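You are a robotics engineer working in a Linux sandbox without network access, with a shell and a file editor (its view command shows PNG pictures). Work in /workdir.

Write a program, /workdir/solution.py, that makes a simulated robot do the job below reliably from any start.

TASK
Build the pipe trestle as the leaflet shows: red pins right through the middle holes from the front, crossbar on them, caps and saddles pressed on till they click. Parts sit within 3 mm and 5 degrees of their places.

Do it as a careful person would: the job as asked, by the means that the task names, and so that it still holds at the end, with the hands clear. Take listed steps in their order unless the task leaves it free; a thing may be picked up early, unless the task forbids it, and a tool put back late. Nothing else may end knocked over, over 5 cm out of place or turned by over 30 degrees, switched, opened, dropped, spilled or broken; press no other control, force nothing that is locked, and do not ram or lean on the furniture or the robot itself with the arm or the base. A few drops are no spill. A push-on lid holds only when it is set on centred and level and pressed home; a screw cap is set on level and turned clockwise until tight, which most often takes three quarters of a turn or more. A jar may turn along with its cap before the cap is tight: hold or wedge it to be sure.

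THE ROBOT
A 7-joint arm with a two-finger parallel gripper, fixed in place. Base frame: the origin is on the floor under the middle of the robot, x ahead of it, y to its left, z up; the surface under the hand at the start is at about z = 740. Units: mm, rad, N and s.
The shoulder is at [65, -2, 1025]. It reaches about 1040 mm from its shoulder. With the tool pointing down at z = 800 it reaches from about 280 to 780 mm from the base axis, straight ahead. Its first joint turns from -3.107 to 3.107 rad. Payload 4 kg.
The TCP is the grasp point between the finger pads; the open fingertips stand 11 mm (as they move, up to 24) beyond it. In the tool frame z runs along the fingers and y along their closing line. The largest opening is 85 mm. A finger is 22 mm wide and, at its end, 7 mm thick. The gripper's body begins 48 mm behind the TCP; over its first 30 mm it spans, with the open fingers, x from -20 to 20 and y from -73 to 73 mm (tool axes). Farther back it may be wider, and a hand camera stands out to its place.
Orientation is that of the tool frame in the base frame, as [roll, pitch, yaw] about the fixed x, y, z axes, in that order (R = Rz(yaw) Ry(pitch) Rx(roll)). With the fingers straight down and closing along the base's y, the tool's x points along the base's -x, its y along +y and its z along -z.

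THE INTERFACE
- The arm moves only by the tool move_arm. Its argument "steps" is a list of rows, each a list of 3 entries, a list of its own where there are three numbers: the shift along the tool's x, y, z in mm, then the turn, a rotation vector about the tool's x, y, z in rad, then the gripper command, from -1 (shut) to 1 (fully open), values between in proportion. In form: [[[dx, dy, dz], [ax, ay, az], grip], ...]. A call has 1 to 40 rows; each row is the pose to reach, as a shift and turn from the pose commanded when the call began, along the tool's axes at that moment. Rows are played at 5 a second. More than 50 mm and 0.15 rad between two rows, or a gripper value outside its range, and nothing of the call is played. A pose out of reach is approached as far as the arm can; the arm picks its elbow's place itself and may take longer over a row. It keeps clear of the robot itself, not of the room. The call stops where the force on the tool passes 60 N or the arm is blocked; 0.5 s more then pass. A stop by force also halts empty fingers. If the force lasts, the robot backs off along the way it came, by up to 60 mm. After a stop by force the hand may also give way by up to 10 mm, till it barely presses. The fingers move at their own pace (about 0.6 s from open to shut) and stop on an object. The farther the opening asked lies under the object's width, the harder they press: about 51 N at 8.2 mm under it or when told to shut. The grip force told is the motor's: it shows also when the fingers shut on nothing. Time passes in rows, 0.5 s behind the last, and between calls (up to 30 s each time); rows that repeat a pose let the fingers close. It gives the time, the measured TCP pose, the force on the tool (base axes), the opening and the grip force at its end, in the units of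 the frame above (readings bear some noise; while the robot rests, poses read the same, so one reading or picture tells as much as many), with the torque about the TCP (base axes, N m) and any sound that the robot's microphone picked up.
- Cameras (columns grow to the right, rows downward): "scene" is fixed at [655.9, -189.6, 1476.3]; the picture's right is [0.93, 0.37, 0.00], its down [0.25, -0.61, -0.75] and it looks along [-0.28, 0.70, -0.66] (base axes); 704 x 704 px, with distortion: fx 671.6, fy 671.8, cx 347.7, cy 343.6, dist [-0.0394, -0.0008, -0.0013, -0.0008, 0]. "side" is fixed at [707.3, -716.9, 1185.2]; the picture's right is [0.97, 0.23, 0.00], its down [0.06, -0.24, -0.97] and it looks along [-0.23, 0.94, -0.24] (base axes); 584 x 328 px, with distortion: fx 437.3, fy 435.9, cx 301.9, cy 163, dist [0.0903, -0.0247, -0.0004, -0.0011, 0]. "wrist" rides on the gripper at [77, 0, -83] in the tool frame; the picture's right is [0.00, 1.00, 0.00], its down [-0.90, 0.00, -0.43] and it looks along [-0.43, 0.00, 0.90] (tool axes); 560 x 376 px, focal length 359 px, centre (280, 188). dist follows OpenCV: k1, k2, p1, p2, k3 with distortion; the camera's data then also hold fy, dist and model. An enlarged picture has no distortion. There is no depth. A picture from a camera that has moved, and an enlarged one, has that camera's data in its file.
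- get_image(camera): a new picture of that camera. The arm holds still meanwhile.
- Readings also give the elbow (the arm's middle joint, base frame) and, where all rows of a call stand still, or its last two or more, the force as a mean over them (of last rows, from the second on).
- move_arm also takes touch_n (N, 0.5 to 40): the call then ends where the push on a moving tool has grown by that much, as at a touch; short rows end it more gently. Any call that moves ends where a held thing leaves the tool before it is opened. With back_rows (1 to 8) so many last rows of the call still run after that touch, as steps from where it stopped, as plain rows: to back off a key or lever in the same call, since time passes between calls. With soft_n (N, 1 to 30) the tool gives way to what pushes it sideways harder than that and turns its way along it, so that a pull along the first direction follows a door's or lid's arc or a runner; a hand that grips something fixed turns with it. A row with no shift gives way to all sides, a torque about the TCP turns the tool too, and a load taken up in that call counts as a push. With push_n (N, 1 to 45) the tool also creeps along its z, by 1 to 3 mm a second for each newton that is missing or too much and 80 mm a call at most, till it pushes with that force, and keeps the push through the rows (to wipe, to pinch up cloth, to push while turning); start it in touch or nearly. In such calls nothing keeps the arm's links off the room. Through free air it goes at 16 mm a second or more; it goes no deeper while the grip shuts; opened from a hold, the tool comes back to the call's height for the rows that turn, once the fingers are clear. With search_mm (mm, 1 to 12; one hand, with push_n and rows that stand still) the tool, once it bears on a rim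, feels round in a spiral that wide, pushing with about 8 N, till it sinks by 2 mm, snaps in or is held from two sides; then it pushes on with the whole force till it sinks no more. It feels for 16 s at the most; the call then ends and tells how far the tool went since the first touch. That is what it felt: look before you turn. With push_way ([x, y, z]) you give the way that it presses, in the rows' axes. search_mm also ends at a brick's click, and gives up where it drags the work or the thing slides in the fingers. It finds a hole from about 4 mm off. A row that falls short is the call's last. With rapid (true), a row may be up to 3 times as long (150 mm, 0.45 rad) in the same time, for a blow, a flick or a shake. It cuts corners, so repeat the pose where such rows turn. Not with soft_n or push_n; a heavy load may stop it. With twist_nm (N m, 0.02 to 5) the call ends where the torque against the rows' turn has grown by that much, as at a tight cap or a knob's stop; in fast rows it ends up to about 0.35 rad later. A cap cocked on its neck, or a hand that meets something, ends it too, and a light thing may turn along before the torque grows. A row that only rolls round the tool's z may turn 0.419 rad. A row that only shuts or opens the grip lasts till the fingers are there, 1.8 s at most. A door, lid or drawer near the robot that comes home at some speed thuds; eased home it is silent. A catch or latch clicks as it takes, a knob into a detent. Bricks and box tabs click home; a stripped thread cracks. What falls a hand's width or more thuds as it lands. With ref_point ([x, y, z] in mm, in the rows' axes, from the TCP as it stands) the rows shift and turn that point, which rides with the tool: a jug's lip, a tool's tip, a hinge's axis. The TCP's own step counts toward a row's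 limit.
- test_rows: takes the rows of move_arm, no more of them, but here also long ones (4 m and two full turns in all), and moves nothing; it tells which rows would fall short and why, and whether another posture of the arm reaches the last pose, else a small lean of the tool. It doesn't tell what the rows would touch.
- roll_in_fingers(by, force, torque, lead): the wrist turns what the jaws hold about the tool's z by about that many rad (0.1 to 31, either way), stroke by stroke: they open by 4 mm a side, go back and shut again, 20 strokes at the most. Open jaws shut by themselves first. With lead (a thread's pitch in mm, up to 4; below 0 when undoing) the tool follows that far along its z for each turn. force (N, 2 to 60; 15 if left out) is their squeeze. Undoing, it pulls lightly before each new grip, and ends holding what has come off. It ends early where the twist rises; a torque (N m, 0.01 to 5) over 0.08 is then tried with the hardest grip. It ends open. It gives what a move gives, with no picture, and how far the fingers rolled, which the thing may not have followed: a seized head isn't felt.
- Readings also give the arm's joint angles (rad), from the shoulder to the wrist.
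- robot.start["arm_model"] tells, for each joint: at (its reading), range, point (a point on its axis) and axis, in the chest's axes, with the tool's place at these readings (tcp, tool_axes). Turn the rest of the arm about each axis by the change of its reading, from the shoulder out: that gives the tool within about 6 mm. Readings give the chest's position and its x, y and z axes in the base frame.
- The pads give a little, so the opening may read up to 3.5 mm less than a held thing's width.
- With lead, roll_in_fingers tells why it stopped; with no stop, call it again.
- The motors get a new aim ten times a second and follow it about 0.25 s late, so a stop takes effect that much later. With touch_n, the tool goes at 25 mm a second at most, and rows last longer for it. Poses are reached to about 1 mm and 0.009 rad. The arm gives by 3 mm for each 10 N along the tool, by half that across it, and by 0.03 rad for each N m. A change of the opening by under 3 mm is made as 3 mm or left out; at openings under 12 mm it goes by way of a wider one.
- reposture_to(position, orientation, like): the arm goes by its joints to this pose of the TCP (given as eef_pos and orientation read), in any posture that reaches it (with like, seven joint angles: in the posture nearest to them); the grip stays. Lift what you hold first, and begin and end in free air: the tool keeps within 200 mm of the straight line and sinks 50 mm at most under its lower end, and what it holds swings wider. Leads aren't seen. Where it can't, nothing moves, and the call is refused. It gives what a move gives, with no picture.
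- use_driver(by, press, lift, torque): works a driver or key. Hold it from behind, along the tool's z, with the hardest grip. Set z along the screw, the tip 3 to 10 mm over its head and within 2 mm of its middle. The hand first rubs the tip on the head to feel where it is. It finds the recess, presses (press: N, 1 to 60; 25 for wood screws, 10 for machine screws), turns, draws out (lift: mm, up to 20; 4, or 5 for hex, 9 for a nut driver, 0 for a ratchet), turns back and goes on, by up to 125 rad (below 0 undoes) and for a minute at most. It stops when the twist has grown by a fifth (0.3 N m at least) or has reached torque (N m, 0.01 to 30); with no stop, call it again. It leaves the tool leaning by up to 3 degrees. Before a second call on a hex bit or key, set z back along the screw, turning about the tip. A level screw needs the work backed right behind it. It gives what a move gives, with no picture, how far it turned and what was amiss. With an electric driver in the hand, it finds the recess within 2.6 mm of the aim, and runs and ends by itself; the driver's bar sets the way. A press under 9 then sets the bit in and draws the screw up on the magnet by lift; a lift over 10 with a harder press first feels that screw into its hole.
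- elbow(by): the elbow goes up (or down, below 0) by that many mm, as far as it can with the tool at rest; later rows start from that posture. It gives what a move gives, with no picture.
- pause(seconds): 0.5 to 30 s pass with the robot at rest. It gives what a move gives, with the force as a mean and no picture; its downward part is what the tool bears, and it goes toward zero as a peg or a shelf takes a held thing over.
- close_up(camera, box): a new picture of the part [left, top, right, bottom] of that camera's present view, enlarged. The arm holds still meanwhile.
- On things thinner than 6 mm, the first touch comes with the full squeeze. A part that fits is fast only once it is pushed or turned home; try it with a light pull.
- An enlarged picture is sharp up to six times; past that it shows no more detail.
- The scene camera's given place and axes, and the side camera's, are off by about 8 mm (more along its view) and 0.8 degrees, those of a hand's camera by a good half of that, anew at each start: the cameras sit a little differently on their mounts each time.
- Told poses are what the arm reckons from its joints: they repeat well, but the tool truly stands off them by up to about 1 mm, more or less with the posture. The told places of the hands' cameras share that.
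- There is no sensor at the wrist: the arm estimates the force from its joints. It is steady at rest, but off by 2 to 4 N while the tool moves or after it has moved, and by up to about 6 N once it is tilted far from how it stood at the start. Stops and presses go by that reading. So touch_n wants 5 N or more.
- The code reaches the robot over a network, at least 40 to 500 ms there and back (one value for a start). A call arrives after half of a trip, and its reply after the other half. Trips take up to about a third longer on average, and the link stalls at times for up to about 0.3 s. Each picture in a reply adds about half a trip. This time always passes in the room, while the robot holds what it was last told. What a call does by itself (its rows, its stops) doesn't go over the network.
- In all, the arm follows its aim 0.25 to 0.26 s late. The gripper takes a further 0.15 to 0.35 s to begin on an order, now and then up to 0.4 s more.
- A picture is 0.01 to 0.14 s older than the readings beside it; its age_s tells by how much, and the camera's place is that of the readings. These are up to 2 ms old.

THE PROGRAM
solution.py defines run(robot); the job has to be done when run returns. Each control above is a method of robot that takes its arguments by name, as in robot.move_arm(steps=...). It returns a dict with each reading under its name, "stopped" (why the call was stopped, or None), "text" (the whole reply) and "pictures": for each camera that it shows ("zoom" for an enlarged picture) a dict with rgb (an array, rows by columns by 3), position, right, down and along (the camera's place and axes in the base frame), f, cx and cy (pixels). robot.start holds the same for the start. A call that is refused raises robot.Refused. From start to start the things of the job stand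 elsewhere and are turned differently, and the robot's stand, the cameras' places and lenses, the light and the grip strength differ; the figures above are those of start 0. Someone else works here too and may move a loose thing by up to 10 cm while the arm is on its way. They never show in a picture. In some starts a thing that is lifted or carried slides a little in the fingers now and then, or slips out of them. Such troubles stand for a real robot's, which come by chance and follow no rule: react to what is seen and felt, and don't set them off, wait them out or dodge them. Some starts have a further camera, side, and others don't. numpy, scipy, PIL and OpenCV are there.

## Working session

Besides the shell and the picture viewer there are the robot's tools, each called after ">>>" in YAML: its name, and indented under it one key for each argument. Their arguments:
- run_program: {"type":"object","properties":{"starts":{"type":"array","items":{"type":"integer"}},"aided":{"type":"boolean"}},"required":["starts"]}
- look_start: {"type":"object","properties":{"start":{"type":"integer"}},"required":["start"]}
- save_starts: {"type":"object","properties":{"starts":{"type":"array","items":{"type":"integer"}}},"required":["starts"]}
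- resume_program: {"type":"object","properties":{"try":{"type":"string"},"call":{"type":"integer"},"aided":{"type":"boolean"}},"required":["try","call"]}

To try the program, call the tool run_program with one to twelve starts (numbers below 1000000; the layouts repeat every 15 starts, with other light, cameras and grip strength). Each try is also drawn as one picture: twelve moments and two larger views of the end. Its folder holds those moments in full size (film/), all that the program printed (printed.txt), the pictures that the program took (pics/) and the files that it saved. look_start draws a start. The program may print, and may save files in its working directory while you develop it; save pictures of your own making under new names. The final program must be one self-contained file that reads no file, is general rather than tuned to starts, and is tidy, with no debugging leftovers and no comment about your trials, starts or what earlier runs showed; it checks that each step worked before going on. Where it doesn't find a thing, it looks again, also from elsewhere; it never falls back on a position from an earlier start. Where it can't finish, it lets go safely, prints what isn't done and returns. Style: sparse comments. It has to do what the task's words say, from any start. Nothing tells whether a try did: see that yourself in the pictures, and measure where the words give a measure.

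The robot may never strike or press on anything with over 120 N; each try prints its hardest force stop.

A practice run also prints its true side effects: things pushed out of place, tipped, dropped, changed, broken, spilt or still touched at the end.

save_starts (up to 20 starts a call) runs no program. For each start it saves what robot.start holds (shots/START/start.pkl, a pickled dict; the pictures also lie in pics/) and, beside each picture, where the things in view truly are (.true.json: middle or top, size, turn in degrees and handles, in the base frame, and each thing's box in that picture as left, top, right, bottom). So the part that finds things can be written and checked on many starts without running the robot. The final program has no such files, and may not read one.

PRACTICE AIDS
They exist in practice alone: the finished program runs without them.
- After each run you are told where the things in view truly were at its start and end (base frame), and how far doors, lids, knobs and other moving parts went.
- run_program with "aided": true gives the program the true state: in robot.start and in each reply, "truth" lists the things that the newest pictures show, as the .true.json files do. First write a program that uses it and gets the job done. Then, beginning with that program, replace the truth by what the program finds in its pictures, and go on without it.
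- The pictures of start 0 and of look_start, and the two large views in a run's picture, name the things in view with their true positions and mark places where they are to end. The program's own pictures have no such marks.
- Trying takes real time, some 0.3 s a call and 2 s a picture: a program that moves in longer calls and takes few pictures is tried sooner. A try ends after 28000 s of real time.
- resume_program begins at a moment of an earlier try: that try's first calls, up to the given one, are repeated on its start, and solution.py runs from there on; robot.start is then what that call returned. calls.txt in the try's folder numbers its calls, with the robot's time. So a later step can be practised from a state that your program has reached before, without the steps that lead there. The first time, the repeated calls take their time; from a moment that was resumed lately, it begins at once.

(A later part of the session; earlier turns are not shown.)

```bash
cd /workdir && cat dev/p3_arm.py dev/p4_find.py
```

```text
# ---------------------------------------------------------------- moving the arm

SHOULDER = np.array([60, 0, 1025.0])
UPPER_ARM, FOREARM, WRIST = 420.8, 314.4, 309.5
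LONGEST = 716.0
DOWN = turn(EX, np.pi)
MOUNT = frame((77, 0, -83), Rotation.from_matrix([[0, -.9027, -.4303], [1, 0, 0], [0, -.4303, .9027]]).as_matrix())


class Trouble(Exception):
    """A step did not go as planned."""


class Lost(Trouble):
    """A thing is not where it was thought to be."""

    def __init__(self, thing, how):
        super().__init__(f"the {thing.kind} {how}")
        self.thing = thing


def posture(T):
    """Stretch of the arm, twist and bend of the wrist and roll of the hand, with the elbow up."""
    def dot(a, b):
        return np.clip((a * b).sum(-1), -1, 1)

    x, y, z, at = np.moveaxis(np.asarray(T)[..., :3, :], -1, 0)
    way = at - WRIST * z - SHOULDER
    stretch, side = np.linalg.norm(way, axis=-1), unit(np.cross(EZ, way))
    sag = np.arccos(np.clip((FOREARM ** 2 + stretch ** 2 - UPPER_ARM ** 2) / (2 * FOREARM * stretch), -1, 1))[..., None]
    forearm = unit(way) * np.cos(sag) + np.cross(side, unit(way)) * np.sin(sag)
    hinge = unit(np.cross(forearm, z))
    return stretch, np.arccos(dot(hinge, side)), np.arccos(dot(forearm, z)), np.arctan2(dot(hinge, x), -dot(hinge, y))


def reachable(T, slack=0.0):
    stretch, twist, bend, roll = posture(T)
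    return ((stretch > 270 - 200 * slack) & (stretch < LONGEST + 50 * slack) & (twist < 1.4 + 2 * slack)
            & (bend > .3 - slack) & (bend < 1.95 + slack) & (np.abs(roll) < 2.97 + slack))


def polar(T):
    """A tool pose as bearing, radius, height, lean (two) and spin; at spin 0 the camera points outward."""
    x, y = T[:2, 3] - SHOULDER[:2]
    bearing = np.arctan2(y, x)
    R = (turn(EZ, -bearing) @ T @ DOWN)[:3, :3]
    lean = unit(np.cross(EZ, R[:, 2])) * np.arccos(np.clip(R[2, 2], -1, 1))
    return np.array([bearing, np.hypot(x, y), T[2, 3], lean[0], lean[1], yaw_of(rot(-lean) @ R)])


def wound(T, roll):
    """The polar form with the spin on the same turn as the hand's last joint."""
    c = polar(T)
    c[5] = roll + wrap(c[5] - roll)
    return c


def from_polar(c):
    bearing, radius, z, lean_x, lean_y, spin = c
    return flat(*SHOULDER[:2], 0, bearing) @ frame((radius, 0, z), rot((lean_x, lean_y, 0))) @ turn(EZ, spin) @ DOWN


def leaned(T):
    """The pose, leaned about the TCP as far as it takes to keep the wrist within reach."""
    way = T[:3, 3] - SHOULDER
    far = np.linalg.norm(way)
    most = np.arccos(np.clip((far ** 2 + WRIST ** 2 - LONGEST ** 2) / (2 * far * WRIST), -1, 1))
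    excess = max(0.0, np.arccos(np.clip(T[:3, 2] @ way / far, -1, 1)) - most)
    return frame(T[:3, 3], rot(unit(np.cross(T[:3, 2], way)) * excess) @ T[:3, :3])


def line(A, B, step=30.0, angle=.11):
    distance, swing = apart(A, B)
    count = int(max(distance / step, swing / angle)) + 1
    spin = rotvec(A[:3, :3].T @ B[:3, :3])
    return [frame(A[:3, 3] + (B - A)[:3, 3] * s, A[:3, :3] @ rot(spin * s)) for s in np.arange(1, count + 1) / count]


def arc(a, b):
    change = np.abs(b - a)
    length = np.linalg.norm([change[0] * max(a[1], b[1]), change[1], change[2]])
    count = int(max(length / 30, (change[0] + change[5] + np.hypot(change[3], change[4])) / .11)) + 1
    return [leaned(from_polar(a + (b - a) * s)) for s in np.arange(1, count + 1) / count]


def clearance(poses, carried, fixed, enough=40.0):
    """For each pose, the least gap between the solids carried there and the fixed ones."""
    def spread(T, boxes):
        halves = (T[..., :3, :3] * (boxes[:, 1] - boxes[:, 0])[:, None] / 2).reshape(-1, 3, 3)
        return ((T[..., :3, :3] * boxes.mean(1)[:, None]).sum(-1) + T[..., :3, 3]).reshape(-1, 3), halves

    least = np.full(len(poses), float(enough))
    if not (len(poses) and carried and fixed):
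        return least
    a, A = spread(np.array(poses)[:, None] @ np.array([T for T, _ in carried]), np.array([b for _, b in carried]))
    b, B = spread(np.array([T for T, _ in fixed]), np.array([b for _, b in fixed]))
    i, j = np.nonzero((np.abs(a[:, None] - b) - np.abs(A).sum(2)[:, None] - np.abs(B).sum(2)).max(2) < enough)
    u, v = A[i].transpose(0, 2, 1), B[j].transpose(0, 2, 1)
    axes = unit(np.hstack([u, v, np.cross(u[:, :, None], v[:, None]).reshape(-1, 9, 3) + 1e-6]))
    gaps = np.abs(axes @ (a[i] - b[j])[..., None])[..., 0] - np.abs(axes @ A[i]).sum(2) - np.abs(axes @ B[j]).sum(2)
    np.minimum.at(least, i // len(carried), gaps.max(1))
    return least


def backed(T, distance):
    return T @ frame((0, 0, -distance))


def route(A, roll, B, carried, fixed):
    """Poses from A to B: straight if that is short and free, else over the top of what stands between."""
    def free(poses, margin):
        return clearance(poses, carried, fixed, margin + 1).min() > margin

    def crest(c, height, inward, lean):
        return np.r_[c[0], max(c[1] - inward, min(c[1], 330)), height, c[3:5] * lean, c[5]]

    first, last = clearance([A, B], carried, fixed) - 1.5
    a, b = wound(A, roll), wound(B, posture(B)[3])
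    if apart(A, B)[0] < 150 and free(arc(a, b), min(first, last, 25)) and reachable(arc(a, b), .1).all():
        return arc(a, b)
    for wanted, back, slack in ((25, 0, .1), (12, 60, .1), (4, 30, .1), (12, 0, 9), (4, 30, 9)):
        start, end = wound(backed(A, back), a[5]), wound(backed(B, back), b[5])
        for rise, inward, lean in itertools.product(range(0, 400, 25), (0, 70, 140), (1, .4)):
            height = max(start[2], end[2]) + rise
            up, over = crest(start, height, inward, lean), crest(end, height, inward, lean)
            across = arc(up, over)
            if height > 1280 or not free(across, wanted):
                continue
            leave, arrive = arc(start, up), arc(over, end)
            if back:
                leave, arrive = arc(a, start) + leave, arrive + arc(end, b)
            if (free(leave, min(first, wanted / 2)) and free(arrive, min(last, wanted / 2))
                    and reachable(leave + across + arrive, slack).all()):
                return leave + across + arrive
    raise Trouble("there is no free way for the hand")


def hand(width):
    return [(frame(), box) for box in hand_boxes(width)]


class Arm:
    def __init__(self, robot):
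        self.robot = robot
        self.opening, self.clicks = 85.0, 0
        self.held, self.in_hand, self.held_width = None, None, 0.0
        self.read(robot.start)
        self.aim = self.T

    def read(self, reply):
        self.T = frame(reply["eef_pos"], Rotation.from_euler("xyz", reply["orientation"]).as_matrix())
        self.width, self.joints = reply["gripper_width"], reply["joint angles"]
        self.clicks += any(line.startswith("heard") and ("snap" in line or "click" in line)
                           for line in reply["text"].splitlines())
        self.force = np.array(reply["contact_force"], float)  #dbg
        if self.held:
            self.held.T = self.T @ self.in_hand

    def solids(self):
        width = self.width if self.held else max(self.width, self.opening)
        return hand(width) + ([(self.in_hand, box) for box in self.held.shape.boxes] if self.held else [])

    def play(self, poses, rest=0, **options):
        """Goes through the poses and tells whether the last one was reached."""
        poses = list(poses) + list(poses[-1:]) * rest
        grip = float(np.clip(self.opening / 42.5 - 1, -1, 1))
        while poses:
            count = 22 if len(poses) > 25 else len(poses)
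            batch, poses = poses[:count], poses[count:]
            steps = [inverse(self.aim) @ T for T in batch]
            rows = [[T[:3, 3].tolist(), rotvec(T[:3, :3]).tolist(), grip] for T in steps]
            try:
                reply = self.robot.move_arm(steps=rows, **options)
            except self.robot.Refused as refusal:
                raise Trouble(f"a move was refused: {refusal}") from None
            self.read(reply)
            log_move(self, batch, options, reply)  #dbg
            distance, angle = apart(self.T, batch[-1])
            short = reply["stopped"] or "out of reach" in reply["text"]
            self.aim = self.T if short or (rest and not poses and (distance > 3 or angle > .025)) else batch[-1]
            if self.held and ("left the tool" in reply["text"] or self.width < self.held_width - 6):
                part, self.held = self.held, None
                raise Lost(part, "slipped out of the fingers")
            if short:
                return False
        return True

    def slide(self, T, step=15.0, rest=1, **options):
        return self.play(line(self.aim, T, step), rest, **options)

    def set_opening(self, opening):
        self.opening = opening
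        self.play([self.aim], 2)

    def press(self, way, force):
        """Presses with this force; the commanded pose then lies beyond the tool by what the arm gives."""
        self.play([self.aim], 5, push_n=force, push_way=(way @ self.aim[:3, :3]).tolist())
        self.aim = shifted(self.T, way * force * .55)

    def reach(self, T, rest=3):
        for _ in range(3):
            self.slide(T, rest=rest)
            if np.allclose(self.aim, T):
                return
        raise Trouble("the hand did not get to its place")

    def trim(self, T, point=(0, 0, 0)):
        """Corrects the aim until this point of the tool reads where the pose T has it."""
        self.reach(T)
        for _ in range(3):
            spin = rotvec(T[:3, :3] @ self.T[:3, :3].T)
            spin *= np.abs(spin) > .005
            at = carry(self.T, point)
            shift = carry(T, point) - at
            if np.abs(shift).max() < .6 and not spin.any():
                break
            self.play([frame(at + shift, rot(spin)) @ shifted(self.aim, -at)], 3)
            self.aim = T

    def raise_elbow(self):
        if abs(self.joints[2]) > .45:
            with contextlib.suppress(self.robot.Refused):
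                self.read(self.robot.elbow(by=200))


# ---------------------------------------------------------------- finding things

LIKELY, SURE = .45, .65
FROM_ABOVE = View(dict(rgb=np.zeros((600, 600, 3)), f=1000.0, cx=300, cy=300),
                  frame((0, 0, TABLE_Z + 1400)) @ DOWN, Camera(), [])


class Layers:
    """The edges of several views, laid on level planes over a patch of the table and averaged."""

    def __init__(self, views, known, low, high, cell, border):
        self.cell, self.pad = cell, int(border / cell) + 2
        self.low = np.asarray(low, float)
        self.size = tuple(int(n) for n in (np.asarray(high) - self.low) / cell + 1)
        middle = np.r_[(self.low + high) / 2, TABLE_Z]
        self.views = [(view, cv2.GaussianBlur(view.rgb, (0, 0), max(.6, .55 * cell * view.scale(middle))),
                       view.free_of(known)) for view in views]
        self.fields = {}

    def field(self, z, colour):
        z = round(z / 4) * 4
        if (z, *colour) not in self.fields:
            size = tuple(n + 2 * self.pad for n in self.size)
            plane = np.array([[self.cell, 0, 0], [0, self.cell, 0], [0, 0, z], [0, 0, 1.0]])
            plane[:2, 2] = self.low - self.pad * self.cell
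            total = np.zeros((3, *size[::-1]), np.float32)
            for view, rgb, free in self.views:
                K = np.array([[view.f, 0, view.centre[0], 0], [0, view.f, view.centre[1], 0], [0, 0, 1, 0]])
                H = K @ inverse(view.T) @ plane
                valid = cv2.warpPerspective(free, H, size, flags=cv2.WARP_INVERSE_MAP | cv2.INTER_NEAREST)
                x, y, w, h = cv2.boundingRect(valid)
                if w * h < 9:
                    continue
                image = rgb @ np.float32(colour) if any(colour) else rgb
                image = cv2.warpPerspective(image, H @ [[1, 0, x], [0, 1, y], [0, 0, 1]], (w, h),
                                            flags=cv2.WARP_INVERSE_MAP | cv2.INTER_LINEAR,
                                            borderMode=cv2.BORDER_REPLICATE)
                gx, gy = (cv2.Sobel(image, -1, *d, scale=1 / 8) for d in ((1, 0), (0, 1)))
                if any(colour):
                    a, b, weight = gx, gy, cv2.magnitude(gx, gy) + 4
                else:
                    xx, yy, xy = (cv2.transform(p, np.ones((1, 3))) for p in (gx * gx, gy * gy, gx * gy))
                    a, b, weight = xx - yy, 2 * xy, xx + yy + 30
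                total[:, y:y + h, x:x + w] += np.stack([a / weight, b / weight, np.ones_like(a)]) * valid[y:y + h, x:x + w]
            self.fields[(z, *colour)] = total[:2] / (total[2] + .4)
        return self.fields[(z, *colour)]

    def match(self, points, angles, colours):
        """How well edges at these places, with normals at these angles, are met at each shift."""
        w, h = self.size
        total = np.zeros((h, w), np.float32)
        for (x, y, z), angle, colour in zip(points, angles, colours):
            i, j = round(y / self.cell) + self.pad, round(x / self.cell) + self.pad
            a, b = self.field(z, colour)[:, i:i + h, j:j + w]
            angle = angle if any(colour) else 2 * angle
            cv2.scaleAdd(a, np.cos(angle), total, total)
            cv2.scaleAdd(b, np.sin(angle), total, total)
        return total / len(points)

    def peaks(self, kind, T, count):
        """The best places for the thing, lying as in T and turned any way, as pairs of merit and pose."""
        thing = Thing(kind, T)
        X, normal, colours = edge_samples(thing, FROM_ABOVE, [])
        pick = np.unique(np.linspace(0, len(X) - 1, 70).astype(int))
        X, angles, colours = X[pick], np.arctan2(-normal[pick, 1], normal[pick, 0]), [tuple(c) for c in colours[pick]]
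        circuit = 2 * np.pi / (thing.shape.symmetry if abs(T[2, 2]) > .999 else 1)
        turns = max(4, int(circuit * np.linalg.norm(X[:, :2], axis=1).max() / (2.2 * self.cell)))
        best, best_yaw = np.full((2, *self.size[::-1]), -1, np.float32)
        for yaw in np.arange(turns) * circuit / turns:
            merit = self.match(carry(turn(EZ, yaw), X), angles + yaw, colours)
            best_yaw[merit > best] = yaw
            np.maximum(best, merit, out=best)
        found = []
        for _ in range(count):
            i, j = np.unravel_index(best.argmax(), best.shape)
            found.append((best[i, j], flat(*self.low + self.cell * np.array([j, i]), 0, best_yaw[i, j]) @ T))
            cv2.circle(best, (int(j), int(i)), int(16 / self.cell), -1, -1)
        return found


def as_laid_out(kind):
    shape = SHAPES[kind]
    return [shape.resting(shape.rests[0], floor=PIN_REST if kind == "pin" else 0)]


def as_fallen(kind):
    shape = SHAPES[kind]
    return [shape.resting(R, floor=floor) for R in shape.rests for floor in (0, PLATE_TOP)]


def as_leaning(kind):
    shape, poses = SHAPES[kind], []
    for R, axis, floor in itertools.product(shape.rests, (0, 1), (0, PLATE_TOP)):
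        extent = np.ptp(shape.hull @ R.T, axis=0)
        step = min(16 / extent[1 - axis], .45)
        if extent[2] < 100:
            for angle in np.arange(step, .7, step):
                poses += [shape.resting(rot(np.eye(3)[axis] * a) @ R, floor=floor) for a in (angle, -angle)]
    return poses


def views_of(point, views, most=5):
    showing = [view for view in views if view.inside(view.pixels(point))]
    return sorted(showing, key=lambda view: -view.scale(point))[:most]


def reversed_poses(thing):
    """Poses that fill nearly the same room as the thing's own."""
    middle = thing.shape.middle
    turns = dict(post=[turn(EX, np.pi)], foot=[turn(EZ, np.pi)],
                 crossbar=[turn(EX, k * np.pi / 2) for k in (1, 2, 3)]).get(thing.kind, [])
    return [thing.T @ frame(middle) @ R @ frame(-middle) for R in turns]


def settle(kind, T, views, known, give):
    """The thing that this rough pose leads to."""
    thing = Thing(kind, T)
    near, radii = views_of(thing.middle, views), (4, 2.5, 1.5, 1, .7, .5)
    fit([thing], near, known, give, radii)
    options = [thing] + [Thing(kind, T) for T in (reversed_poses(thing) if thing.score > .4 else [])]
    for other in options[1:]:
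        fit([other], near, known, give, radii[2:])
    return max(options, key=lambda t: t.evidence)


def distinct(things, known):
    """The likely ones among the things, the best first and none in another's place."""
    kept = []
    for thing in sorted(things, key=lambda t: -t.evidence):
        taken = [s for other in [*known, *kept] for s in other.solids()]
        if thing.score > LIKELY and clearance([frame()], thing.solids(), taken)[0] > -4:
            kept.append(thing)
    return kept


def search(kind, views, known, area, poses, give, cell=2.0, tries=6):
    """Looks for things of a kind between two corners of the table, lying as in one of the poses."""
    masks = [s for other in known for s in other.solids()[other.kind == "foot":]]
    layers = Layers(views, masks, *area, cell, 1.2 * SHAPES[kind].radius + 10)
    peaks = [peak for T in poses for peak in layers.peaks(kind, T, max(2, tries // len(poses)))]
    peaks.sort(key=lambda peak: -peak[0])
    things = [settle(kind, T, views, known, give) for _, T in peaks[:tries]]
    log_search(kind, peaks, things)  #dbg
    return distinct(things, known)


def around(point, reach):
    return point[:2] - reach, point[:2] + reach


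TABLE_AREA = np.array([(-50, -650), (1050, 1000)])
GRID = np.array([(x, y, TABLE_Z) for x in range(*TABLE_AREA[:, 0], 10) for y in range(*TABLE_AREA[:, 1], 10)])


def table_colour(views, foot):
    angles = np.linspace(0, 2 * np.pi, 60)
    ring = carry(foot.T, np.c_[190 * np.cos(angles), 100 * np.sin(angles), 0 * angles])
    return np.median(np.vstack([v.read(v.pixels(ring)[None])[0][v.inside(v.pixels(ring))] for v in views]), axis=0)


def bare_table(views, foot):
    """Which points of the grid show the table's own hue in one of the views."""
    def hue(rgb):
        return (rgb - rgb.mean(-1, keepdims=True)) / (rgb.sum(-1, keepdims=True) + 20)

    own, bare = hue(table_colour(views, foot)), np.zeros(len(GRID), bool)
    for view in views:
        mask = np.linalg.norm(hue(cv2.GaussianBlur(view.rgb, (0, 0), 1.5)) - own, axis=-1) < .6 * np.linalg.norm(own)
        mask = cv2.morphologyEx(np.uint8(mask), cv2.MORPH_OPEN, np.ones((5, 5), np.uint8))
        uv = view.pixels(GRID)
        shown = view.inside(uv)
        bare[shown] |= mask[uv[shown, 1].astype(int), uv[shown, 0].astype(int)] > 0
    return bare


def walls(bare):
    """Upright slabs along those edges of the table, as far as it was seen, that face away from the robot."""
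    hull = cv2.approxPolyDP(cv2.convexHull(np.float32(GRID[bare, :2])), 15, True)[:, 0]
    slabs = []
    for a, b in zip(hull, np.roll(hull, -1, 0)):
        out = unit((b - a)[::-1] * (1, -1))
        out *= np.sign(out @ (a - hull.mean(0)))
        if out @ a > 300:
            slabs.append((flat(*(a + b) / 2, 0, np.arctan2(out[1], out[0])),
                          span((0, 300), np.linalg.norm(b - a) + 100, (0, 2000))))
    return slabs
```

```bash
cd /workdir && cat dev/p5_grips.py dev/p6_scout.py
```

```text
# ---------------------------------------------------------------- grips and places

PLAY, HOVER = 16.0, 70.0


class Grip:
    """Tool poses in a part's frame: the fingers close along one of its axes and reach past a point by bite."""

    def __init__(self, kind, point, axis, width, bite, cost=0.0):
        self.point, self.width, self.cost = np.array(point, float), width, cost
        across = frame(point) @ (turn(EZ, np.pi / 2), frame(), turn(EX, np.pi / 2))[axis]
        poses = []
        for flip, tilt in itertools.product((0, np.pi), np.radians(np.arange(-180, 180, 7.5))):
            askew = abs(wrap(4 * tilt)) / 4
            depth = (bite - 11 * np.sin(askew)) / np.cos(askew) - tip_reach(width)
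            poses.append(across @ turn(EZ, flip) @ DOWN @ turn(EY, tilt) @ frame((0, 0, depth)))
        self.poses = np.array(poses)[clearance(poses, hand(width + 4), Thing(kind, frame()).solids()) > 1.5]


class Kind:
    """How a kind of part is held, goes in and is pushed home.

    It goes in along way, from depth before its seat, with the point lead first. variants are the poses, each with
    a cost, in which it may be left at its seat, and nudges are changes of aim to try where it does not go in.
    """

    def __init__(self, name, count, grips, pushes, depth, clicks=False, way=-EZ, lead=(0, 0, 0), standoff=30.0,
                 variants=None, nudges=None):
        self.count, self.depth, self.clicks, self.way, self.lead, self.standoff = count, depth, clicks, way, lead, standoff
        self.grips, self.pushes = ([Grip(name, *g) for g in given] for given in (grips, pushes))
        self.variants = variants or [(S, 0) for S in SHAPES[name].turns]
        self.nudges = nudges or [frame((x, y, 0)) for x, y in ((0, 0), (0, 0), (1.5, 0), (-1.5, 0), (0, 1.5), (0, -1.5))]


KIT = dict(
    crossbar=Kind("crossbar", 1, [((x, 0, 18), axis, 30, bite, abs(x) + 13 - bite) for x in (0, 25, -25)
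                                  for axis, bite in ((1, 13), (2, 13), (2, 0))],
                  [((0, 0, BAR_TOP), axis, 0, -3) for axis in (0, 1)], 71),
    post=Kind("post", 2, [((0, 0, z), axis, 30, 10, (140 - z) / 4) for z in (140, 105, 65) for axis in (0, 1)],
              [((0, 0, POST_LENGTH), axis, 22, -3) for axis in (0, 1)], SOCKET_TOP - PLATE_TOP),
    pin=Kind("pin", 2, [((0, -4, 0), 0, 18, 6), ((0, -10, 0), 0, 18, 6, 10)], [((0, -31, 0), 0, 0, 6)], 45,
             way=EY, lead=(0, PIN_TIP, 0), standoff=14.0,
             variants=[(frame((0, -short, 0)) @ turn(EY, roll), 3 * short + 70 * abs(roll))
                       for short in (0, 10) for roll in (0, .2, -.2, .4, -.4)],
             nudges=[frame((x, 0, z)) @ turn(EX, pitch) for x, z, pitch in
                     ((0, 0, 0), (0, 0, 0), (0, .5, .04), (0, 1, .08), (0, -.5, -.04), (2, 0, 0), (-2, 0, 0), (0, 1.5, .13))]),
    saddle=Kind("saddle", 2, [((0, 0, 18), 1, 37, 13), ((0, 0, 18), 1, 37, 9, 4), ((0, 0, 24), 0, 40, 12, 4),
                              ((0, 0, 24), 0, 40, 4, 14)], [((0, 0, 31), 0, 0, -2)], SADDLE_LEG, clicks=True),
    cap=Kind("cap", 2, [((0, 0, z), axis, width, bite, cost) for axis in (0, 1)
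                        for z, width, bite, cost in ((16.5, 34, 10.5, 0), (16.5, 34, 2, 25), (6, 25, 4, 15))],
             [((0, 0, 21), axis, 0, -3) for axis in (0, 1)], CAP_PLUG, clicks=True))


class Place:
    """Where a part belongs: on which things, at x along the foot."""

    def __init__(self, kind, x, foot, bases=()):
        self.kind, self.x, self.foot, self.bases = kind, x, foot, bases
        self.part, self.clicked = None, False

    def __str__(self):
        return {-1: "left ", 0: "", 1: "right "}[np.sign(self.x)] + self.kind

    @property
    def hosts(self):
        return [base.part for base in self.bases] or [self.foot]

    @property
    def goal(self):
        T = self.hosts[0].T
        if self.kind == "post":
            return T @ frame((self.x, 0, PLATE_TOP))
        if self.kind == "pin":
            return frame(T[:3, 3], self.foot.T[:3, :3]) @ frame((0, -PIN_SEAT, MIDDLE_HOLE))
        if self.kind == "crossbar":
            a, b = (post.T[:3, 3] for post in self.hosts)
            return flat(*(a + b) / 2, np.arctan2(*(b - a)[1::-1])) @ frame((0, 0, MIDDLE_HOLE + 4.5))
        return T @ frame((0, 0, POST_LENGTH - CAP_PLUG) if self.kind == "cap" else (self.x, 0, BAR_TOP - SADDLE_LEG))

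    @property
    def way(self):
        return self.goal[:3, :3] @ KIT[self.kind].way

    def mouth(self, host):
        """Points round the spot of a host that takes the part."""
        x, z = dict(foot=(self.x, SOCKET_TOP), post=(0, POST_LENGTH), crossbar=(self.x, BAR_TOP))[host.kind]
        return carry(host.T, [(x + a, b, z) for a in (-19, 19) for b in (-19, 19)])

    def misfit(self, part):
        """How far the part stands short of its seat, beside it and askew."""
        offset = self.goal[:3, 3] - part.T[:3, 3]
        short = offset @ self.way
        askew = min(apart(self.goal @ S, part.T)[1] for S in part.shape.turns)
        return short, np.linalg.norm(offset - short * self.way), askew


def places_on(foot):
    posts = [Place("post", x, foot) for x in (-POST_X, POST_X)]
    pins, caps = ([Place(kind, post.x, foot, [post]) for post in posts] for kind in ("pin", "cap"))
    bar = Place("crossbar", 0, foot, posts)
    return [*posts, *pins, bar, *caps, *(Place("saddle", x, foot, [bar]) for x in (-SADDLE_X, SADDLE_X))]


def top_spots(thing):
    points = carry(thing.T, thing.shape.corners[:8] if thing.kind == "pin" and thing.placed else thing.shape.corners)
    return points[points[:, 2] > points[:, 2].max() - 22]


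# ---------------------------------------------------------------- knowing the table

class Scout:
    """Moves the hand about, looks with its camera and keeps track of what stands where."""

    def __init__(self, robot):
        self.robot, self.arm, self.camera = robot, Arm(robot), Camera()
        self.things, self.foot = [], None
        self.floor, self.walls = [(frame(), span(4000, 4000, (0, TABLE_Z)))], []
        self.bare = np.zeros(len(GRID), bool)
        picture = robot.start["pictures"]["wrist"]
        self.f, self.centre = picture["f"], np.array([picture["cx"], picture["cy"]])
        self.size = np.array(picture["rgb"].shape[1::-1])

    def others(self, thing):
        return [t for t in self.things if t is not thing]

    def obstacles(self, without=None):
        return self.walls + [s for t in self.others(without) if t is not self.arm.held for s in t.solids()]

    def loose(self, kind=None):
        return [t for t in self.things if t.kind in KIT and kind in (None, t.kind) and not t.placed]

    def missing(self):
        lack = {name: kind.count - sum(t.kind == name for t in self.things) for name, kind in KIT.items()}
        return {name: count for name, count in lack.items() if count > 0}

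    def gap(self, T):
        return clearance([T], self.arm.solids(), self.floor + self.obstacles())[0]

    def go(self, T):
        arm = self.arm
        arm.raise_elbow()
        if not arm.play(route(arm.aim, arm.joints[6], T, arm.solids(), self.floor + self.obstacles()), 3):
            raise Trouble("the arm was stopped on its way")
        if not np.allclose(arm.aim, T):
            arm.reach(T)

    def snap(self, spots=None, margin=10):
        """A picture from the hand, enlarged around the spots if any are given."""
        told, box = self.arm.T @ MOUNT, None
        if spots is not None:
            Y = carry(inverse(told @ self.camera.fix), spots)
            depth = np.maximum(Y[:, 2:], 20)
            uv = np.clip(self.f * Y[:, :2] / depth + self.centre, 0, self.size)
            part = max(((np.ptp(uv, axis=0) + 2 * margin * self.f / depth.min()) / self.size).max(), .25)
            if part < .85:
                low = np.clip((uv.min(0) + uv.max(0) - self.size * part) / 2, 0, self.size * (1 - part))
                box = [int(v) for v in (*low, *(low + self.size * part))]
        if box:
            picture = self.robot.close_up(camera="wrist", box=box)["pictures"]["zoom"]
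        else:
            picture = self.robot.get_image(camera="wrist")["pictures"]["wrist"]
        return View(picture, told, self.camera, [(self.arm.T, box) for box in hand_boxes(self.arm.width)[:6]])

    def look(self, thing, spots, R, margin=10):
        """A close picture of spots on a thing, from the handiest pose, turned as R if that shows them all."""
        middle, carried, others = spots.mean(0), self.arm.solids(), self.obstacles(thing)
        inward = unit(np.cross(middle - SHOULDER, EZ))
        options = itertools.product((0, 1.5, -1.5, 3), (0, .15, .3, .5), (0, 25, 50), (0, 30, -30, 65, -65),
                                    (55, 75, 100, 130, 170, 210, 260, 330))
        options = sorted(options, key=lambda o: 100 * abs(o[0]) + 400 * o[1] + o[2] / 4 + abs(o[3]) + o[4])
        turned = {o[:2]: frame(middle, rot(inward * o[1]) @ rot(EZ * o[0]) @ R) for o in options[::-1]}
        poses = np.array([turned[o[:2]] @ frame(np.negative(o[2:])) for o in options])
        best, shown = None, 0
        for T in poses[reachable(poses)]:
            Y = carry(inverse(T @ MOUNT), spots)
            seen = ((np.abs(Y[:, :2]) + margin) * self.f < Y[:, 2:] * self.size / 2).all(1)
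            if seen.sum() > shown:
                seen &= ~hidden(carry(inverse(T), spots), MOUNT[:3, 3], carried[:6] + carried[len(hand(0)):], 2)
            if seen.sum() > shown:
                seen &= ~hidden(spots, carry(T, MOUNT[:3, 3]), others, -1)
            if seen.sum() > shown and self.gap(T) > 15:
                best, shown = T, seen.sum()
                if seen.all():
                    break
        if best is None:
            raise Trouble(f"there is no place to look at the {thing.kind} from")
        self.go(best)
        return self.snap(spots, margin)

    def refit(self, thing, views, give=ON_TABLE, **options):
        fit([thing], views, self.others(thing), give, **options)
        log_fit(self, thing, views)  #dbg
        return thing.score

    def pictures_from(self, choices):
        """A picture from the first safe pose of each choice."""
        views = []
        for poses in choices:
            for T in poses:
                if T[2, 3] > TABLE_Z + 225 and reachable(T) and self.gap(T) > 35:
                    self.go(T)
                    views.append(self.snap())
                    break
        log_views(views)  #dbg
        return views

    def views_round(self, point, spins, distances):
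        bearing = polar(frame(point))[0]
        return self.pictures_from(
            [frame(point, from_polar((bearing, 0, 0, 0, -lean, spin))[:3, :3])
             @ frame(unit(np.array([.33, 0, -1])) * (distance + farther) - MOUNT[:3, 3])
             for lean in (0, .15, .3, .45, .6, .75) for farther in (0, 60, 130)]
            for spin, distance in zip(spins, itertools.cycle(distances)))

    def sweep(self, bearings, spin=0.0):
        """Pictures from high up, along a near and a far arc over the table."""
        middle = polar(self.foot.T)[0]
        return self.pictures_from(
            [from_polar((middle + bearing * less, radius * nearer, TABLE_Z + 360, 0, -lean, spin))
             for less in (1, .8, .6) for nearer in (1, .85)]
            for radius, lean, order in ((470, .3, 1), (600, .55, -1)) for bearing in bearings[::order])

    def first_sight(self):
        """Finds the foot and the walls roughly, with the scene camera."""
        pose = wound(self.arm.aim, self.arm.joints[6])
        for swing in (0, .4, .8):
            self.go(leaned(from_polar((pose[0] - swing, min(pose[1], 420), TABLE_Z + 360, 0, 0, pose[5]))))
            picture = self.robot.get_image(camera="scene")["pictures"]["scene"]
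            told = frame(picture["position"], np.c_[picture["right"], picture["down"], picture["along"]])
            scene = View(picture, told, Camera(), [])
            found = search("foot", [scene], [], TABLE_AREA, as_laid_out("foot"), LEVEL, 3.0, 4)
            if found and (found[0].score > SURE or swing):
                self.foot = found[0]
                self.things, self.walls = [self.foot], walls(bare_table([scene], self.foot))
                return scene
        raise Trouble("the foot is not to be seen")

    def find_foot(self, views):
        """Finds the foot anew; what has been built on it goes along."""
        found = search("foot", views, self.loose(), around(self.foot.middle, 160), as_laid_out("foot"), LEVEL, 3.0, 4)
        if not found:
            raise Trouble("the foot is not to be seen")
        before, T = self.foot.T, found[0].T
        self.foot.T = flat(*T[:2, 3], TABLE_Z, yaw_of(T))
        self.refit(self.foot, views, radii=(4, 2.5, 1.5, 1, .7))
        change = self.foot.T @ inverse(before)
        for thing in self.things:
            if thing.placed:
                thing.T = change @ thing.T
        return change

    def calibrate(self, things, views, radii):
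        """Finds how the camera sits on the hand, together with the places of the things."""
        fit(things, views, [t for t in self.things if t not in things], ON_TABLE, radii,
            camera_give=np.array([5, 5, 7, .012, .012, .012]))
        log("mount", len(views), self.camera.fix[:3, 3], rotvec(self.camera.fix[:3, :3]) * 100, show(self.foot))  #dbg

    def survey(self):
        scene = self.first_sight()
        views = self.sweep((.72, .36, 0, -.36, -.72))
        scene.told = self.find_foot(views) @ scene.told
        self.bare = bare_table(views, self.foot)
        self.walls = walls(self.bare | bare_table([scene], self.foot))
        self.things += search("leaflet", [scene, *views], [self.foot], TABLE_AREA, as_laid_out("leaflet"), ON_TABLE, 5.0, 1)
        close = self.views_round(self.foot.middle, np.linspace(-2.4, 2.4, 7), (300, 400))
        self.calibrate([self.foot], close + views_of(self.foot.middle, views, 3), (14, 10, 6, 4, 2.5, 1.5, 1, 1))
        views += close
        self.scan(views, TABLE_AREA)
        if self.missing():
            views += self.sweep((1, .55, .18, -.18, -.55, -1), .6)
            self.scan(views, TABLE_AREA)
        self.calibrate([self.foot, *self.loose("post"), *self.loose("crossbar")], views, (1.5, 1, 1, .7))
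        self.bare |= bare_table(views, self.foot)
        for part in self.loose():
            if part.kind == "pin":
                self.floor.append((flat(*part.middle[:2], TABLE_Z, yaw_of(part.T)), span(90, 120, (0, PIN_REST))))
            else:
                self.bare |= hidden(GRID, part.middle + 3000 * EZ, part.solids(), 15)
        log_things(self, views)  #dbg

    def scan(self, views, area):
        """Checks the loose parts against the views and searches the area for those that are missing."""
        for part in self.loose():
            near = views_of(part.middle, views)
            if len(near) > 1 and self.refit(part, near, radii=(3, 2, 1, .7, .5)) < LIKELY:
                self.things.remove(part)
        known = GRID[self.bare, :2]
        area = np.maximum(area[0], known.min(0)), np.minimum(area[1], known.max(0))
        doubtful = {}
        for poses, give, tries in ((as_laid_out, ON_TABLE, 6), (as_fallen, ANY_WAY, 12), (as_leaning, ANY_WAY, 16)):
            for kind, count in self.missing().items():
                found = search(kind, views, self.things, area, poses(kind), give, tries=tries)
                doubtful[kind] = distinct(doubtful.get(kind, []) + found, self.things)
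                self.things += [t for t in doubtful[kind][:count] if t.score > SURE]
        for kind, count in self.missing().items():
            self.things += distinct(doubtful[kind], self.things)[:count]

    def find_again(self, thing):
        """Looks for a thing round where it last was, then farther afield."""
        point, spins = np.r_[thing.middle[:2], TABLE_Z], (-2.3, -.8, .8, 2.3)
        if thing is self.foot:
            self.find_foot(self.views_round(self.foot.middle, spins, (400,)))
            return
        self.things.remove(thing)
        views = []
        for reach, distance in ((150, 330), (280, 480)):
            views += self.views_round(point, spins, (distance,))
            self.scan(views, around(point, reach))
            log_things(self, views)  #dbg
            if not self.missing():
                return
        self.scan(views + self.sweep((.9, .45, 0, -.45, -.9)), TABLE_AREA)
```

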